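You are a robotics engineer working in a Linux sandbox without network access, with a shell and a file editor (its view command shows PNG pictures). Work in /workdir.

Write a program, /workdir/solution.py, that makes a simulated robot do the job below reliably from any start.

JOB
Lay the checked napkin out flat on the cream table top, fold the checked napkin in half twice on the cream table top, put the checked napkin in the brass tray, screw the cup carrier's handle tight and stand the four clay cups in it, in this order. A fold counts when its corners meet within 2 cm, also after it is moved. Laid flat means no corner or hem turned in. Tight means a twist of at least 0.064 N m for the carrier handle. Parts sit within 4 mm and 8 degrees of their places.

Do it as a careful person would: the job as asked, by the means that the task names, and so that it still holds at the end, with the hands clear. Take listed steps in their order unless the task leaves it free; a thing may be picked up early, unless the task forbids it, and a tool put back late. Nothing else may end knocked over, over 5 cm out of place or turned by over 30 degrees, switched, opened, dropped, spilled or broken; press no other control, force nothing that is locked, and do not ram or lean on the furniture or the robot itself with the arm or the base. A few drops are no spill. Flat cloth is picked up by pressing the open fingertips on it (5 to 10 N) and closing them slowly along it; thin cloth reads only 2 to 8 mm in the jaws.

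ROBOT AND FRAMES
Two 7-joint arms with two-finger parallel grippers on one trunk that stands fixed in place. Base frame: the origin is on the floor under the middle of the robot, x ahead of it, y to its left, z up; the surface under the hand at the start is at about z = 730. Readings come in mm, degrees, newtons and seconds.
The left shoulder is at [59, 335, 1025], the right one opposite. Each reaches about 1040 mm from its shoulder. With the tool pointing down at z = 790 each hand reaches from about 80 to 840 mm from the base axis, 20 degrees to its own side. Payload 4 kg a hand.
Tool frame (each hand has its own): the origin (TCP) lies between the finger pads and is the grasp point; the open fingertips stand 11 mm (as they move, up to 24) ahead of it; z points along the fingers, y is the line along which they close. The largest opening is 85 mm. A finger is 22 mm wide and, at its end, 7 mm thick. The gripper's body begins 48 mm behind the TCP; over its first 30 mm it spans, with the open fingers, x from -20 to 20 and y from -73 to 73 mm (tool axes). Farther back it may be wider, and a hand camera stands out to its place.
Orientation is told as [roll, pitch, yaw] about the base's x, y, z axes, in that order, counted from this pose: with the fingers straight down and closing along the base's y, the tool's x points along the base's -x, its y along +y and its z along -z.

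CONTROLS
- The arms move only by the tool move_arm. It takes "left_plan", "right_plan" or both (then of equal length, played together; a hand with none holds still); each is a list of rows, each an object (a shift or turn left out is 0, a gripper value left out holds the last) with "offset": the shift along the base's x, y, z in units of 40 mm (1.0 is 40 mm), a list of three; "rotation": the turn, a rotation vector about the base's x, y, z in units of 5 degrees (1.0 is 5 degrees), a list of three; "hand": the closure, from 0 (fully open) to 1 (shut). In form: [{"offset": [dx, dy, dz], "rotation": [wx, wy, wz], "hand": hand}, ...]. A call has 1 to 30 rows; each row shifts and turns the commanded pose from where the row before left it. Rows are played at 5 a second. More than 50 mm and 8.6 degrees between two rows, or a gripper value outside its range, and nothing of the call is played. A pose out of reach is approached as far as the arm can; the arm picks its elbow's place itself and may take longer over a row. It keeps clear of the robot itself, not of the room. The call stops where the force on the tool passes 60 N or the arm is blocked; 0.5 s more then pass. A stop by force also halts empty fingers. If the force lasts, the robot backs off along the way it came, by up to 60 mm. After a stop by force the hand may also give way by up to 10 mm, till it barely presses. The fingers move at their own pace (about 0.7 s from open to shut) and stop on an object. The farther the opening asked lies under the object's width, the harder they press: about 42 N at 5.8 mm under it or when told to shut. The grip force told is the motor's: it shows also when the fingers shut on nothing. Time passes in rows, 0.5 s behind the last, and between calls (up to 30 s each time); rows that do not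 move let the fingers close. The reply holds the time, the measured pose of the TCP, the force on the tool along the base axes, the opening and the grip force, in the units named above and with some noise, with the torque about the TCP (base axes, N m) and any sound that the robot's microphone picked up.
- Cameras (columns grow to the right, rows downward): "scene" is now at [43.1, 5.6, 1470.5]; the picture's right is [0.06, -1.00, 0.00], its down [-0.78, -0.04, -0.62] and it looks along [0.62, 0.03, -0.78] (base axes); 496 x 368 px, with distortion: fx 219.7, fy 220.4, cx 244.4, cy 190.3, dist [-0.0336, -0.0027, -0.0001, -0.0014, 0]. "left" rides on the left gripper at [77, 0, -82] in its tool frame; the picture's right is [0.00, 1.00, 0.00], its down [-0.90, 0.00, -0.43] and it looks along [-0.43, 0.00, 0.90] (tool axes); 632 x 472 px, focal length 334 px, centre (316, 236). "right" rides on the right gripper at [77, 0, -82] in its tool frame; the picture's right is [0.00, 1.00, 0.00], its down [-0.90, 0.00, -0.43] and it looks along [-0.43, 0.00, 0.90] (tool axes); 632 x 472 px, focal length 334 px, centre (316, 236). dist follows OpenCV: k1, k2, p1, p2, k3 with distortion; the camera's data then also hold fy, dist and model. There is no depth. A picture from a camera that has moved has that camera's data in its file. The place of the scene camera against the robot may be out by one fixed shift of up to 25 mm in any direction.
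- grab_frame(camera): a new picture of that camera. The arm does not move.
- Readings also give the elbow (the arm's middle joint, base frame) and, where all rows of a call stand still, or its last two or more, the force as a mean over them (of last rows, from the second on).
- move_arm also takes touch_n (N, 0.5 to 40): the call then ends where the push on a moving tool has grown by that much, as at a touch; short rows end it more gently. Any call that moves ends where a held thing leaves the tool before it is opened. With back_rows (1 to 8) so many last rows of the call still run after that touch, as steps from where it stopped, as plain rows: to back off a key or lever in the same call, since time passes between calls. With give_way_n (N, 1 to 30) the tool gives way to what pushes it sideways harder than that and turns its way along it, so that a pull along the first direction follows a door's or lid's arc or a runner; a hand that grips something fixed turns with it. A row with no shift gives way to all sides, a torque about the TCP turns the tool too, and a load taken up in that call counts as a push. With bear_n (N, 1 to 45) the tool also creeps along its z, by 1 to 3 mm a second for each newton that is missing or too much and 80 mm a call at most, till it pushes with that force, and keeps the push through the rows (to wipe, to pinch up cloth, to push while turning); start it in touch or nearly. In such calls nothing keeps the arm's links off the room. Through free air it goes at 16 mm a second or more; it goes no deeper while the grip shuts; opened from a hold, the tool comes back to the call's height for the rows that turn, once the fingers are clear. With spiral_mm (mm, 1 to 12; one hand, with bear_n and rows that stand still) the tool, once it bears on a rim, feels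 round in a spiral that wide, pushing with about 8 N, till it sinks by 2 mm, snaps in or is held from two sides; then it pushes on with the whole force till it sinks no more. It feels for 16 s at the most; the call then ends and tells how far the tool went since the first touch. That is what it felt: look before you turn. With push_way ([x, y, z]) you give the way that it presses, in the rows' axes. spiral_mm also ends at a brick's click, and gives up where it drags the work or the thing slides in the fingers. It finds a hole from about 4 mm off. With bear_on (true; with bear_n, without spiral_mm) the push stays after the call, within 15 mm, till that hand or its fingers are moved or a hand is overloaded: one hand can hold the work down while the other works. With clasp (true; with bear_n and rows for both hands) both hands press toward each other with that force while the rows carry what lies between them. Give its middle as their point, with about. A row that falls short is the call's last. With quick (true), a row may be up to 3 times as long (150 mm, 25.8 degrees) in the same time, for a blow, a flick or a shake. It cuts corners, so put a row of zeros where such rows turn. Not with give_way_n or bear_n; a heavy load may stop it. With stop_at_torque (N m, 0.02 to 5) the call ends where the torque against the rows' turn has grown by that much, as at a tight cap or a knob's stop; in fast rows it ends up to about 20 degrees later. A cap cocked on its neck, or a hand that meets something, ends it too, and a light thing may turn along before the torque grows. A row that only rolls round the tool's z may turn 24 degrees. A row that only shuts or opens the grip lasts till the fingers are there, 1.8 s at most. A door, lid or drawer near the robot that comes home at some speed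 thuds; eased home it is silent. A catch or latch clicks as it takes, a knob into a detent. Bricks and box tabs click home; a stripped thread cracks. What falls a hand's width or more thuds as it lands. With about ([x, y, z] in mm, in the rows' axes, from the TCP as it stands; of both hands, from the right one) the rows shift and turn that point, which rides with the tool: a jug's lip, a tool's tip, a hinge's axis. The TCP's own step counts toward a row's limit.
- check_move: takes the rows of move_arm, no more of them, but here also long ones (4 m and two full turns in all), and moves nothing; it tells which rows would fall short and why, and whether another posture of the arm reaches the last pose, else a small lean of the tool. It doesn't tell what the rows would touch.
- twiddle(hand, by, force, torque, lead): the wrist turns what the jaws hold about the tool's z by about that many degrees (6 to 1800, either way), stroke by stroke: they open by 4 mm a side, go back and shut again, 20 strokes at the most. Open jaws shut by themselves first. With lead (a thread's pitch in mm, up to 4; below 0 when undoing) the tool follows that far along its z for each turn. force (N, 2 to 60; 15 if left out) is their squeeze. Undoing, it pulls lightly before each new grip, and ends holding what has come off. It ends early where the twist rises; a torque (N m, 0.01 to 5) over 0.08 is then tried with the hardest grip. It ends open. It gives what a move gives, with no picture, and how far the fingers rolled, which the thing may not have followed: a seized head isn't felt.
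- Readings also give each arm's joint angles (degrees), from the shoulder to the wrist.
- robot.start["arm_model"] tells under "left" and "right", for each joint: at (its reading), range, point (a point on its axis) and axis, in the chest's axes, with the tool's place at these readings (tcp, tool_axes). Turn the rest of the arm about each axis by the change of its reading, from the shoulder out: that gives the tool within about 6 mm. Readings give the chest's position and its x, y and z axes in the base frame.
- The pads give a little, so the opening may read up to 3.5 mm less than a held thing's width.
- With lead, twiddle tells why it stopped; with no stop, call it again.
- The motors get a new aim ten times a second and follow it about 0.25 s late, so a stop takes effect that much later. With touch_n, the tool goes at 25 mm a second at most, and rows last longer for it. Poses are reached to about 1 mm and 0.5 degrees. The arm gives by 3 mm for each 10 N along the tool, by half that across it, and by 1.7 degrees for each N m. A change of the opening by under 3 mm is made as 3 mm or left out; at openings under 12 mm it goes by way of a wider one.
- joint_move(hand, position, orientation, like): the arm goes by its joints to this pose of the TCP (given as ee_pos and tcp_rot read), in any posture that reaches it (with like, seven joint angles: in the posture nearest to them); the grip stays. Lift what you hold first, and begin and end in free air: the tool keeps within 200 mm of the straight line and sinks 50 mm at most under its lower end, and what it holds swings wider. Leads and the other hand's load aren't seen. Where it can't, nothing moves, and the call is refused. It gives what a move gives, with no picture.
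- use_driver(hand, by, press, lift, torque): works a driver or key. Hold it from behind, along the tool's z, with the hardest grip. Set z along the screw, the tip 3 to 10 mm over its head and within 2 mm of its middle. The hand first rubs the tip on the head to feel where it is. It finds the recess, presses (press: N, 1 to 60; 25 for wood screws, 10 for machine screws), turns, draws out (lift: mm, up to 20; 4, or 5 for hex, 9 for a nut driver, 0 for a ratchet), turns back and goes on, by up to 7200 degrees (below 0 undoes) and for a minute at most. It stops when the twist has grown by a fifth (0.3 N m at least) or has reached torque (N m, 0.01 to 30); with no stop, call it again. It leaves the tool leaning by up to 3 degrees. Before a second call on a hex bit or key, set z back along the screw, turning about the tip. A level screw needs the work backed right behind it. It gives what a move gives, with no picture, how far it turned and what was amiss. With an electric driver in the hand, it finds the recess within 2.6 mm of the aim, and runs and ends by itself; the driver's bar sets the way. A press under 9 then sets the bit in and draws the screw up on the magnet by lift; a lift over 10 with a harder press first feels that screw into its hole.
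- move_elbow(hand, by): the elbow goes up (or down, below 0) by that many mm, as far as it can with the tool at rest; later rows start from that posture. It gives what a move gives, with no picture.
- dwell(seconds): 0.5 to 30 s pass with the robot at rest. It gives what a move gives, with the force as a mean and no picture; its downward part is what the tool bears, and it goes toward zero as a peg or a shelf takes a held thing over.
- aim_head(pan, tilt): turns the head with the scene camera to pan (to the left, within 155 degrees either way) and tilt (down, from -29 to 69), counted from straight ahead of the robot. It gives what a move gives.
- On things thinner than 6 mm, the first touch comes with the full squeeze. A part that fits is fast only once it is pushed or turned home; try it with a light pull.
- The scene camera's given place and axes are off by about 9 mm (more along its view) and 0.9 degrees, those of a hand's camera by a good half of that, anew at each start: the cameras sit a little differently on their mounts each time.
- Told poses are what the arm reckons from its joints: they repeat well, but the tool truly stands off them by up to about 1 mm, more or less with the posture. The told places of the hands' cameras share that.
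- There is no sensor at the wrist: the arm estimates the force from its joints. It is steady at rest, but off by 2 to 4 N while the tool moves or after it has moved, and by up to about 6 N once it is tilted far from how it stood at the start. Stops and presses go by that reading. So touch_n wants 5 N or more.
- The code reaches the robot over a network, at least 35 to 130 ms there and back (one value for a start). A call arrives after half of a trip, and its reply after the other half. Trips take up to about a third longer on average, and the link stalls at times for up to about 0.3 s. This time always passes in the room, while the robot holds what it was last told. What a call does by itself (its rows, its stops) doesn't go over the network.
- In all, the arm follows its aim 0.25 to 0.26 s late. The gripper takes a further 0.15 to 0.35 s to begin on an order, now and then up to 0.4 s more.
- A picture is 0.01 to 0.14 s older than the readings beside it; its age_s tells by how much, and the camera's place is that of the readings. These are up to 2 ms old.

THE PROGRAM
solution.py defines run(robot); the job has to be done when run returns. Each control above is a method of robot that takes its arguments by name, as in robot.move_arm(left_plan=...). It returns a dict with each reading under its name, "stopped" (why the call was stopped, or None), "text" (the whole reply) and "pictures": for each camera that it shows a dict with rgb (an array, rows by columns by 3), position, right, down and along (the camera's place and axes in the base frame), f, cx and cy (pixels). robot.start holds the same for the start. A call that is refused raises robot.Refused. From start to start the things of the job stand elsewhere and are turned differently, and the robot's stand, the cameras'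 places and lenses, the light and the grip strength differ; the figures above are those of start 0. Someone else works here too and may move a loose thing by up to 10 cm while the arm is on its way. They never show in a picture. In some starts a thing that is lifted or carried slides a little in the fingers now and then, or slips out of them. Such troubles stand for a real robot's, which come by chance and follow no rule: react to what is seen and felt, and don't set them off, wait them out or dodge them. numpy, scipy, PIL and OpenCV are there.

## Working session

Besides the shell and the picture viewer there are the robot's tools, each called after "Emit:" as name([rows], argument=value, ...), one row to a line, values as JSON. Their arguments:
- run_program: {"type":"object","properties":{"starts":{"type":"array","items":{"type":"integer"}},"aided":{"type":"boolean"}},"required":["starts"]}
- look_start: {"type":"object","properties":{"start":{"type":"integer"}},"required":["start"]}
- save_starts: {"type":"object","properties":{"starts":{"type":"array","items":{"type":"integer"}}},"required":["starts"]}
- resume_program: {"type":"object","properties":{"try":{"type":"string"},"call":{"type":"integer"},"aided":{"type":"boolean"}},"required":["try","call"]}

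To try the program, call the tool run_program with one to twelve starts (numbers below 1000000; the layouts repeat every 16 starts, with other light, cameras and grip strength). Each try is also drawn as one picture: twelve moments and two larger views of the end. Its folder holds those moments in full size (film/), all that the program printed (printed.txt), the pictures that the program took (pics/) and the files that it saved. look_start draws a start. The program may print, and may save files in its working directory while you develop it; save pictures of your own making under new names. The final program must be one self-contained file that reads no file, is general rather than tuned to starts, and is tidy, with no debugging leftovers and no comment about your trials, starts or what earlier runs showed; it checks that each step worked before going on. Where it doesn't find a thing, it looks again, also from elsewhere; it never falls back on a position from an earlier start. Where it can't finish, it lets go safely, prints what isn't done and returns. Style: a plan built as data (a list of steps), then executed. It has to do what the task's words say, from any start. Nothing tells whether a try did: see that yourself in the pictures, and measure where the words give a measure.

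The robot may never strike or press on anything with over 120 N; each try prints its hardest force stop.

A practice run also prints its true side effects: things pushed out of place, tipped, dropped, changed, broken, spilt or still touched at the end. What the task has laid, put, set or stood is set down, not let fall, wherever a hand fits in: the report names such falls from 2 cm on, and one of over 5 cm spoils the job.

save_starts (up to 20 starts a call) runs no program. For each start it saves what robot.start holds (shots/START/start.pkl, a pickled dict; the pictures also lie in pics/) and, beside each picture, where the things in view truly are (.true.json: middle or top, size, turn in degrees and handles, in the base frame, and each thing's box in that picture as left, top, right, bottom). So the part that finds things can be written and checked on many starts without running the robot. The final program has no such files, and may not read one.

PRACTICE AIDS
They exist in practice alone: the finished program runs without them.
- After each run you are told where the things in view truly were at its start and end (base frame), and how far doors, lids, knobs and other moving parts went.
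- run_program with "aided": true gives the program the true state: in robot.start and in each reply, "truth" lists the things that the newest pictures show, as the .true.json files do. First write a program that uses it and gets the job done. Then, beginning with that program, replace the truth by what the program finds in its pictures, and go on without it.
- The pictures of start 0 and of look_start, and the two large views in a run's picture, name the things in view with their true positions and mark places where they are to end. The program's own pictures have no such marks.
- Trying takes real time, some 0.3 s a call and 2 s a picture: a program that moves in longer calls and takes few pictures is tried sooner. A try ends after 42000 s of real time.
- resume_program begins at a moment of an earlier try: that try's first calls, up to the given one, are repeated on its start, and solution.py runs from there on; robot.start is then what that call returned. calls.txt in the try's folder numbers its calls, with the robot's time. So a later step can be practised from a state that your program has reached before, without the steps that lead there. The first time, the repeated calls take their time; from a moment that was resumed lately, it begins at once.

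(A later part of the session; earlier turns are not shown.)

```bash
cd /workdir; cat solution.py; cat src/var.py; wc -l src/*.py
```

```text
import sys; sys.path.insert(0,'/workdir/src')
from var import main as run
from devjob import *
def main(robot):
    i=startno()%12; c=start(robot); LIMIT[0]=5000
    if i%2: cloth.SCOOP_OPENING,cloth.SCOOP_BITE,cloth.SCOOP_LEAN=26.,17.,15.
    if i//2%2: cloth.OVER_RIM=62.
    if (i//4+i)%2: cloth.SECOND_INSETS=(24,24)
    if i%3==0: cloth.NUDGE=(26,-3)
    log('VAR bite',cloth.SCOOP_BITE,'over',cloth.OVER_RIM,'insets',cloth.SECOND_INSETS,'nudge',cloth.NUDGE)
    go(c,last='put_in_tray')
    if i%4==1 and c.folded_away:
        c.folded_away=False
        try: steps(c,cloth.loosen,cellmod.park_tray,cloth.lay_flat)
        except SystemError: pass
   289 src/carrier.py
   156 src/cell.py
   449 src/cloth.py
    76 src/dev.py
    39 src/dev2.py
    33 src/devcar.py
    68 src/devjob.py
    48 src/devrun.py
    17 src/exp.py
    15 src/exp2.py
     8 src/exp3.py
    55 src/exp4.py
    17 src/exp5.py
    34 src/exp6.py
    15 src/exp7.py
    17 src/exp8.py
   457 src/find.py
    82 src/job.py
   251 src/motion.py
   116 src/sight.py
    13 src/var.py
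  2255 total
```

```bash
cd /workdir; cat src/cloth.py
```

```text
from cell import *

# --- The napkin ---
HEM_SPAN, BUNDLE_SPAN, TAUT_DIAGONAL = 295.0, 330.0, 462.0
FOLD_OPENING = 38.0
PRESS_CREEP = 1.7       # a hand that presses on the table gives way outward
PINCH_FORCE, SMOOTH_FORCE, FIRM_GRIP = 7.0, 4.0, 24.0
LEAST_CLOTH, STIFF_RIDGE, MOST_CLOTH = 0.5, 5.0, 16.0
AWAY, TOWARD = 1, -1
# Ways to lay a hem: where it ends (x from the table's middle), and the path as (mm before the end, height, speed).
HEM_LAYS = {AWAY: (35, [(380, 350, 240), (380, 170, 200), (120, 60, 200), (0, 5, 140)]),
            TOWARD: (-277, [(430, 350, 240), (430, 325, 100), (260, 250, 200), (60, 60, 200), (0, 4, 120)])}
DRAPE = [(235, 195, 240), (235, 165, 100), (124, 119, 200), (45, 30, 200), (0, 7, 110)]
SCOOP_OPENING, SCOOP_BITE, SCOOP_LEAN, OVER_RIM = 36.0, 26.0, 12.0, 40.0
SECOND_INSETS, NUDGE = (9, 24), (18, 1)
MOST_LAYS, MOST_NOTCH = 7, 14.0


@dataclass(frozen=True)
class Bite:
    """How a corner is pinched: the opening, how far inside the corner, and the push on the table."""
    opening: float
    inset: float
    force: float


CORNER_BITE, WIDE_BITE, TOP_LAYER_BITE = Bite(30, 17, PINCH_FORCE), Bite(38, 21, PINCH_FORCE), Bite(20, 30, SMOOTH_FORCE)


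@dataclass(frozen=True)
class Hold:
    """Two hands on one cloth: how far apart they are, and their yaws counted from the line right to left."""
    span: float
    yaws: tuple

    def poses(self, middle, line=90.0, width=None, lean=None):
        """With a lean, the hands lean only that way and no farther than they can."""
        return {side: reachable(side, Pose(middle + sign * self.span / 2 * heading(line), line + yaw,
                                           np.zeros(3) if lean is None else lean, width), None if lean is None else unit(lean))
                for side, sign, yaw in zip((LEFT, RIGHT), (1, -1), self.yaws)}

    def path(self, end, lead, points, line=90.0):
        return [Leg(self.poses(end - back * lead + height * UP, line, lean=-slant[0] * lead if any(slant) else None), speed)
                for back, height, speed, *slant in points]


def each(sides, rows):
    return {f"{side}_plan": rows for side in sides}


def lane(cell):
    """The y of the napkin's middle at which it keeps clear of what stands on the left."""
    limits = [cell.table[1] - 115, cell.handle[1] - 255, cell.carrier[0][1] - 310] + [cup[1] - 230 for cup in cell.cups]
    return max(min(limits), cell.table[1] - 220)


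def see_napkin(cell, near=None, height=490):
    """Finds the napkin, at first looking from that high over the point or over the napkin's lane."""
    def whole(look):
        napkin = find_napkin(look, cell.table, near[2] + 2)
        return napkin if napkin and napkin.whole else None

    near = at_height([cell.table[0] - 100, lane(cell)], TABLE_Z) if near is None else near
    cell.napkin = cell.search("the napkin", whole, RIGHT, near, height, {LEFT: cell.resting(LEFT)})
    cell.note_standing(cell.last_look)
    return cell.napkin


def over(poses, height):
    return {side: pose.but(tip=at_height(pose.tip, TABLE_Z + height)) for side, pose in poses.items()}


def hover(cell, poses, aim=None):
    """Brings these hands over the napkin and checks that it still lies where it was seen last. If there is
    an aim, each hand looks from close by, and aim(side, look) tells where its fingertips are to go."""
    before = cell.last_look
    cell.travel({side: reachable(side, pose) for side, pose in over(poses, 60).items()})
    for side in [side for side in (RIGHT, LEFT) if side in poses][:2 if aim else 1]:
        if has_moved("red", before, cell.look(side), over(poses, 1)[side].tip):
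            raise Trouble("the napkin has been moved")
        if aim:
            tip = aim(side, cell.last_look)
            poses = {**poses, side: poses[side].but(tip=tip - PRESS_CREEP * heading(azimuth(tip - SHOULDER[side])))}
    return poses


def press_on(cell, poses, force, height=3.0, aim=None):
    """Presses these hands' fingertips on the napkin."""
    poses = hover(cell, poses, aim)
    cell.rig.reach(Leg(over(poses, 20), speed=140), Leg(over(poses, height), speed=140))
    cell.rig.call("move_arm", bear_n=force, **each(poses, [{}] * 4))
    return poses


def pinch(cell, poses, force=PINCH_FORCE, aim=None):
    poses = press_on(cell, poses, force, aim=aim)
    shut(cell.rig, poses)
    return poses


def shut(rig, sides, force=FIRM_GRIP, width=STIFF_RIDGE):
    """Shuts these hands on the cloth. Jaws that stopped before it gave way hold it with less than that force
    or stay wider apart than that, so they ease off and shut again."""
    rig.call("move_arm", **each(sides, [{"hand": 1.0}]))
    for ease in (3.5, 3.5, 8, 12):
        weak = [side for side in sides if has_cloth(rig, side)
                and (rig.reading[f"{side}_grasp_force"] < force or rig.width(side) > width)]
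        if weak:
            rig.call("move_arm", **{f"{side}_plan": [{"hand": closure(rig.width(side) + ease)}, {"hand": 1.0}] for side in weak})
    if not all(has_cloth(rig, side) for side in sides):
        raise Trouble("the jaws have not caught the napkin")


def has_cloth(rig, side):
    return LEAST_CLOTH < rig.width(side) < MOST_CLOTH


def holds(rig):
    return has_cloth(rig, LEFT) and has_cloth(rig, RIGHT)


def corner_grips(cell, side, corner, turn, bite=CORNER_BITE):
    """The poses to pinch the corner if the hand is to turn by that much afterwards, each after its worth."""
    grips = []
    for flip, slant, lean in product((0, 180), (0, 25, -25), (0, 12, -12, 24, -24)):
        yaw = azimuth(corner.inward) + flip + slant
        with suppress(Trouble):
            pose = Pose(corner.tip + bite.inset * corner.inward, yaw, lean * heading(yaw), bite.opening)
            pose = reachable(side, pose, heading(yaw))
            pose = pose.shifted(np.clip(0.7 * (pose.lean @ corner.inward), 0, 9) * corner.inward)
            roll = (yaw - arm_azimuth(side, pose)) % 360
            room = min(cell.clearance(pose, bite.opening), 12)
            if room > 2 and 15 < roll < 345 and 30 < roll + turn < 330:
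                grips.append(((room - 12) / 6 - abs(slant) / 100 - abs(lean) / 100 - abs(roll + turn - 180) / 600, pose))
    return grips


def choose_corners(cell, napkin, last_lead, shunned, bite):
    """The poses to pinch the two corners that look most like the ends of a hem, and the way to lay that hem."""
    choices = []
    for left, right in permutations(napkin.corners(), 2):
        turn = wrap(90 - azimuth(left.tip - right.tip))
        outward = (left.tip + right.tip) / 2 - napkin.middle
        lead = AWAY if outward @ np.cross(left.tip - right.tip, UP) > 0 else TOWARD
        whole_hem = apart(left.tip, right.tip) > NAPKIN_SIDE - 22
        worth = pair_score(left, right) + (0.7 * (lead != last_lead) if napkin.spread < 0.8
                                           else 0.5 * (lead == AWAY) + whole_hem * (1 + 2 * (abs(turn) < 45)))
        worth -= 0.7 * sum(apart(corner.tip, spot) < 40 for corner in (left, right) for spot in shunned) ** 2
        if apart(left.tip, right.tip) > 170 and abs(turn) < 100:
            choices.append((worth, left, right, lead, turn))
    best, chosen = -np.inf, None
    for worth, left, right, lead, turn in sorted(choices, key=lambda choice: -choice[0]):
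        if worth < best:
            break
        for first, second in product(corner_grips(cell, LEFT, left, turn, bite),
                                     corner_grips(cell, RIGHT, right, turn, bite)):
            poses = {LEFT: first[1], RIGHT: second[1]}
            if worth + first[0] + second[0] > best and hands_apart(poses) > 30:
                best, chosen = worth + first[0] + second[0], (poses, lead)
    if not chosen:
        raise Trouble("no two corners of the napkin can be taken")
    return chosen


def lay_hem(cell, poses, lead):
    """Lifts the pinched corners, draws the cloth taut between them and lays it down behind them."""
    rig = cell.rig
    between = poses[LEFT].tip - poses[RIGHT].tip
    hold = Hold(np.linalg.norm(between) - 15, tuple(poses[side].yaw - azimuth(between) for side in (LEFT, RIGHT)))
    x, points = HEM_LAYS[lead]
    end = at_height([cell.table[0] + x, lane(cell)], TABLE_Z)
    lifted = at_height([cell.table[0] - 170, lane(cell)], TABLE_Z + 340)
    middle = poses[RIGHT].tip + between / 2
    rig.reach(Leg(hold.poses(middle + [-20, -25, 150], azimuth(between)), speed=200), Leg(hold.poses(lifted)))
    if hold.span < HEM_SPAN - 15:
        wide = replace(hold, span=BUNDLE_SPAN if cell.napkin.spread < 0.3 else HEM_SPAN)
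        taut = rig.move(Leg(wide.poses(lifted), speed=18), touch_n=5)
        hold = replace(hold, span=apart(rig.pose(LEFT).tip, rig.pose(RIGHT).tip) - 8) if taut else wide
    elif hold.span < HEM_SPAN + 15:
        hold = replace(hold, span=HEM_SPAN)
    if not holds(rig):
        raise Trouble("the napkin has slipped out of a hand")
    rig.reach(*hold.path(end, lead * heading(0), points))
    spread_corners(rig, 7)


def spread_corners(rig, by):
    """Opens the jaws while they press on the hem's ends and move apart, which flattens what they had gathered."""
    outward = unit(rig.pose(LEFT).tip - rig.pose(RIGHT).tip) * [1, 1, 0]
    rig.call("move_arm", bear_n=SMOOTH_FORCE, **{
        f"{side}_plan": [{}, {}, {"offset": (sign * by * outward / 40).tolist(), "hand": closure(CORNER_BITE.opening)}, {}, {}]
        for side, sign in ((LEFT, 1), (RIGHT, -1))})
    rig.reach(Leg({side: rig.pose(side).shifted(50 * UP) for side in (LEFT, RIGHT)}))


def is_open(napkin):
    """Whether no more than wrinkles are left."""
    return napkin.spread > 0.9 and side_lengths(napkin.quadrangle()).min() > NAPKIN_SIDE - 26 and napkin.blunt().max() < 11


def is_flat(napkin):
    return (napkin.spread > 0.935 and side_lengths(napkin.quadrangle()).min() > NAPKIN_SIDE - 19
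            and napkin.blunt().max() < 9)


def next_stroke(cell):
    """The two places of the open napkin that most need stroking apart, and how far each; None if there are none."""
    corners, quadrangle = cell.napkin.four_corners(), cell.napkin.quadrangle()
    diagonals = [apart(corners[index].tip, corners[index + 2].tip) for index in (0, 1)]
    for right, left in (quadrangle[[1, 2]], quadrangle[[0, 3]]):
        along = unit(left - right)
        inside = unit(cell.napkin.middle - (left + right) / 2)
        short = wrinkled_by(cell.last_look, (left + right) / 2 + 20 * inside, along)
        if short > 2.5 and is_flat(cell.napkin):
            return {LEFT: Corner(left + 27 * inside, -along), RIGHT: Corner(right + 27 * inside, along)}, 3 + short / 2
    if is_flat(cell.napkin) and np.ptp(diagonals) < 4:
        return None
    return (dict(zip((RIGHT, LEFT), corners[np.argmin(diagonals)::2])),
            3 + 0.42 * (max(*diagonals, TAUT_DIAGONAL) - min(diagonals)))


def smooth(cell):
    """Strokes the open napkin outward, along a wrinkled hem or its shorter diagonal, till it is flat and square."""
    rig = cell.rig
    for _ in range(5):
        ends, stroke = (is_open(cell.napkin) and next_stroke(cell)) or ({}, 0)
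        grips = {side: corner_grips(cell, side, corner, 0) for side, corner in ends.items()}
        if not ends or not all(grips.values()):
            return
        press_on(cell, {side: max(grips[side], key=lambda grip: grip[0])[1].shifted(12 * ends[side].inward)
                        for side in ends}, SMOOTH_FORCE)
        rig.call("move_arm", bear_n=SMOOTH_FORCE, **{
            f"{side}_plan": [{"offset": (-stroke * corner.inward / 40).tolist()}, {}] for side, corner in ends.items()})
        rig.reach(Leg({side: rig.pose(side).shifted(50 * UP) for side in ends}))
        see_napkin(cell)


def put_down(cell, side):
    """Lets go with the other hand, and lays out what hangs from this one."""
    rig, other = cell.rig, RIGHT if side == LEFT else LEFT
    if rig.pose(side).tip[2] > TABLE_Z + 80:
        spot = at_height([cell.table[0], lane(cell) + (100 if side == LEFT else -60)], TABLE_Z + 10)
        rig.move(Leg({other: rig.pose(other).but(width=30)}, rows=4))
        rig.move(Leg({other: cell.resting(other), side: reachable(side, Pose(spot + [-250, 0, 250], 180))}),
                 Leg({side: reachable(side, Pose(spot, 180))}, speed=180))


def drop_hold(cell):
    """Lets go of the napkin, low over the table."""
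    for side in (LEFT, RIGHT):
        if has_cloth(cell.rig, side):
            put_down(cell, side)
    cell.rig.move(Leg({side: cell.rig.pose(side).but(width=32) for side in (LEFT, RIGHT)}, rows=4))


def lay_flat(cell):
    """Lays one hem after the other and smooths the napkin till it is flat. Spots where laying did not
    help are shunned, and after a miss the jaws take in more cloth."""
    lead, shunned, bite = TOWARD, [], CORNER_BITE
    see_napkin(cell)
    smooth(cell)
    for _ in range(MOST_LAYS):
        before = cell.napkin
        if is_flat(before):
            return
        poses, way = choose_corners(cell, before, lead, shunned, bite)
        try:
            pinch(cell, poses, bite.force)
            lay_hem(cell, poses, way)
            lead, shunned, bite = way, [cell.rig.pose(side).tip for side in poses], CORNER_BITE
        except Trouble as trouble:
            print(f"Taking the napkin again: {trouble}.")
            shunned += [pose.tip for side, pose in poses.items() if not has_cloth(cell.rig, side)]
            bite = WIDE_BITE
            drop_hold(cell)
        shunned = shunned if see_napkin(cell).spread < before.spread + 0.1 else []
        smooth(cell)
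    if not is_flat(cell.napkin):
        raise Trouble("the napkin does not lie flat")


def shake_out(cell):
    """Lifts the napkin by the top layer's far right corner till it hangs loose, and lays it down behind the tray."""
    rig = cell.rig
    corners = see_napkin(cell, cell.napkin.middle).corners()
    grips = [(worth + corner.tip @ heading(-45) / 50, pose) for corner in corners
             for worth, pose in corner_grips(cell, RIGHT, corner, 0, TOP_LAYER_BITE)]
    if not grips:
        raise Trouble("no corner of the napkin can be taken")
    cell.travel({LEFT: cell.resting(LEFT)})
    pose = pinch(cell, {RIGHT: max(grips, key=lambda grip: grip[0])[1]}, TOP_LAYER_BITE.force)[RIGHT]
    cell.folds, spot = 0, packet_place(cell)
    rig.reach(*(Leg({RIGHT: reachable(RIGHT, Pose(tip, pose.yaw))}, speed=200) for tip in (
        pose.tip + [-60, 40, 250], spot + [0, 0, 470], spot + [0, 0, 440], spot + [190, 0, 8])))
    drop_hold(cell)
    if touches_tray(cell, see_napkin(cell, spot + [80, 0, 0])) or is_folded(cell.napkin, 2):
        raise Trouble("the napkin has not come along")


def drape(cell, yaws, end, lead, line, points, nudge=UP):
    """Lifts the held line of the cloth till both sides hang, stands it at the end with them trailing, and lets go."""
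    rig = cell.rig
    left, right = rig.pose(LEFT).tip, rig.pose(RIGHT).tip
    hold = Hold(apart(left, right) - 1, yaws)
    rig.reach(Leg(hold.poses(at_height((left + right) / 2, TABLE_Z + 190), azimuth(left - right)), speed=200))
    if not holds(rig):
        raise Trouble("the napkin has slipped out of a hand")
    path = hold.path(end, lead, points, line)
    rig.reach(*path)
    let_stand(cell, path[-1].goals, nudge)


def let_stand(cell, poses, nudge=0 * UP):
    def shifted(by):
        return {side: pose.shifted(by).but(width=24) for side, pose in poses.items()}

    cell.rig.reach(Leg(shifted(0), rows=2), Leg(shifted(nudge * UP), rows=2), Leg(shifted(nudge), speed=50), Leg(shifted(nudge + 48 * UP)))


def long_drape(run):
    """A path on which hanging layers meet the table at a flat angle. The hands lean, so that the layers bend little."""
    return [(run, 195, 240, 45), (run, 168, 100, 45), (run - 125, 125, 200, 45), (run - 215, 45, 200, 30), (0, 7, 160, 12)]


def packet_place(cell):
    """Where the crease of the twice folded napkin is laid, with room for the tray before it."""
    return at_height([max(cell.table[0] - 85, 565), max(lane(cell) + 3, cell.table[1] - 130)], TABLE_Z)


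def pinch_middle(cell, yaws, insets, allowances=(0, 0)):
    """Pinches the line that halves the cloth between its near and far edge: left and right by the insets inside
    the edges, and by the allowances beyond it. The overview tells how that line lies to the stripes, and a
    close look where they are."""
    def aim(side, look):
        index, outward = (0, across) if side == LEFT else (1, -across)
        edge = find_edge(look, ends[index], outward)
        middle = to_stripe(look, edge - 15 * outward - beyond[index] * ahead, ahead, 9)
        return edge + (middle + allowances[index]) * ahead - insets[index] * outward

    corners = cell.napkin.quadrangle()
    beyond = [wider_margin(cell.last_look, corners) * STRIPE_OFF_MIDDLE] * 2
    ends = [cloth_middle(cell.last_look, corners, inset) for inset in (17, -17)]
    across = unit(ends[0] - ends[1])
    ahead = np.cross(across, UP)
    if cell.folds:
        between_layers = np.clip((corners[:2].mean(0) - ends[1]) @ ahead, -5, 5)
        beyond[1], ends[1] = beyond[1] + between_layers, ends[1] + between_layers * ahead
    hold = Hold(apart(*ends) + 2 * 17 - sum(insets), yaws)
    pinch(cell, hold.poses((ends[0] + ends[1] + (insets[1] - insets[0]) * across) / 2, azimuth(across), FOLD_OPENING), aim=aim)


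def is_folded(napkin, folds):
    """Whether the outline is that of the napkin after so many folds."""
    sides = side_lengths(napkin.box())[:2] - np.array([2 / folds, 1]) * NAPKIN_SIDE / 2
    return np.abs(sides).max() < 20 and napkin.spread > 0.85 / 2 ** folds


def corners_meet(napkin, folds):
    return is_folded(napkin, folds) and (folds == 1 or napkin.notch() < MOST_NOTCH)


def check_fold(cell, folds, near, height):
    if not corners_meet(see_napkin(cell, near, height), folds):
        raise Trouble("its corners do not meet")
    cell.folds = folds


def fold_first(cell):
    """Lifts the middle line, turns it to point ahead and lays the doubled napkin toward the left."""
    pinch_middle(cell, (180, 180), (9, 9))
    end = at_height([cell.table[0] - 123, lane(cell) + 105], TABLE_Z)
    drape(cell, (180, 180), end, heading(90), 0, DRAPE, np.array([0, *NUDGE]))
    check_fold(cell, 1, end - [0, 83, 0], 490)


def fold_second(cell):
    """Lifts the strip's middle, by the crease and by both layers, and lays it down toward the robot."""
    pinch_middle(cell, (180, 0), SECOND_INSETS, (2, 1))
    if cell.rig.width(RIGHT) > STIFF_RIDGE:
        spread_corners(cell.rig, 0)
        raise Trouble("the jaws do not close on both its layers")
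    end = packet_place(cell)
    drape(cell, (180, 0), end, heading(180), 90, long_drape(min(cell.table[0] + 290, 900) - end[0]))
    check_fold(cell, 2, end + [83, 0, 0], 340)


def fetch_tray(cell):
    """Draws the tray round to the near side of the folded napkin."""
    right, _, _, left = cell.napkin.quadrangle()
    place = at_height([min(left[0], right[0]) - TRAY_SIDE / 2 - 38, (left[1] + right[1]) / 2], TABLE_Z)
    slide_tray(cell, cell.tray[0], lambda tray: [(at_height([place[0], tray[0][1]], TABLE_Z), 0.0), (place, 0.0)])


def scoop(cell):
    """Pinches the folded napkin's crease. The finger on top stands still, so that no layer slides over another."""
    right, _, _, left = see_napkin(cell, cell.napkin.middle, 340).quadrangle()
    line = azimuth(left - right)
    inward = heading(line - 90)
    middle = (left + right) / 2 + 8 * heading(line) + (SCOOP_BITE - SCOOP_OPENING / 2) * inward
    poses = Hold(apart(left, right) - 34, (180, 0)).poses(middle, line, SCOOP_OPENING, SCOOP_LEAN * inward)
    if min(cell.clearance(pose, pose.width) for pose in poses.values()) < 3:
        raise Trouble("the tray stands too near it")
    press_on(cell, poses, PINCH_FORCE, 8)
    widths, step = np.linspace(SCOOP_OPENING, 2, int(SCOOP_OPENING / 3.5), retstep=True)
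    rows = [{"offset": (-step / 2 * inward / 40).tolist(), "hand": closure(width)} for width in widths[1:]]
    cell.rig.call("move_arm", bear_n=PINCH_FORCE, **each(poses, rows + [{}]))
    shut(cell.rig, poses, 10, MOST_CLOTH)


def put_in_tray(cell):
    """Draws the folded napkin by its crease over the tray's rim, so low that its layers stay on one another."""
    rig, (middle, yaw) = cell.rig, cell.tray
    scoop(cell)
    held = {side: rig.pose(side) for side in (LEFT, RIGHT)}
    start = (held[LEFT].tip + held[RIGHT].tip) / 2

    def at(x, height):
        return {side: reachable(side, pose.shifted(at_height([x, start[1]], TABLE_Z + height) - start), heading(0))
                for side, pose in held.items()}

    rim, end = middle[0] + TRAY_SIDE / 2, middle[0] - 72
    rig.reach(Leg(at(start[0] - 12, OVER_RIM), speed=100), Leg(at(rim - 45, OVER_RIM), speed=100),
              Leg(at(end + 25, TRAY_FLOOR + 12), speed=100), Leg(at(end, TRAY_FLOOR + 7), speed=70))
    let_stand(cell, at(end, TRAY_FLOOR + 7))
    check_fold(cell, 2, middle + TRAY_FLOOR * UP, 340)
    if np.abs(cell.napkin.outline - middle)[:, :2].max() > TRAY_SIDE / 2 - 4:
        raise Trouble("it lies on the tray's rim")
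    cell.folded_away = True


def touches_tray(cell, napkin):
    middle, yaw = cell.tray
    return np.abs((napkin.outline - middle) @ np.c_[heading(yaw), heading(yaw + 90)]).max(1).min() < TRAY_SIDE / 2


def napkin_needs(cell):
    """The action that the napkin calls for as it lies now."""
    napkin = see_napkin(cell, cell.napkin.middle)
    if not cell.folds:
        return lay_flat if napkin.spread > 0.6 else loosen
    if corners_meet(napkin, cell.folds) and not touches_tray(cell, napkin):
        return fold_second if cell.folds == 1 else fetch_tray
    return loosen


def loosen(cell):
    """A napkin that has been worked on in vain is shaken out."""
    if cell.napkin:
        shake_out(cell)
```

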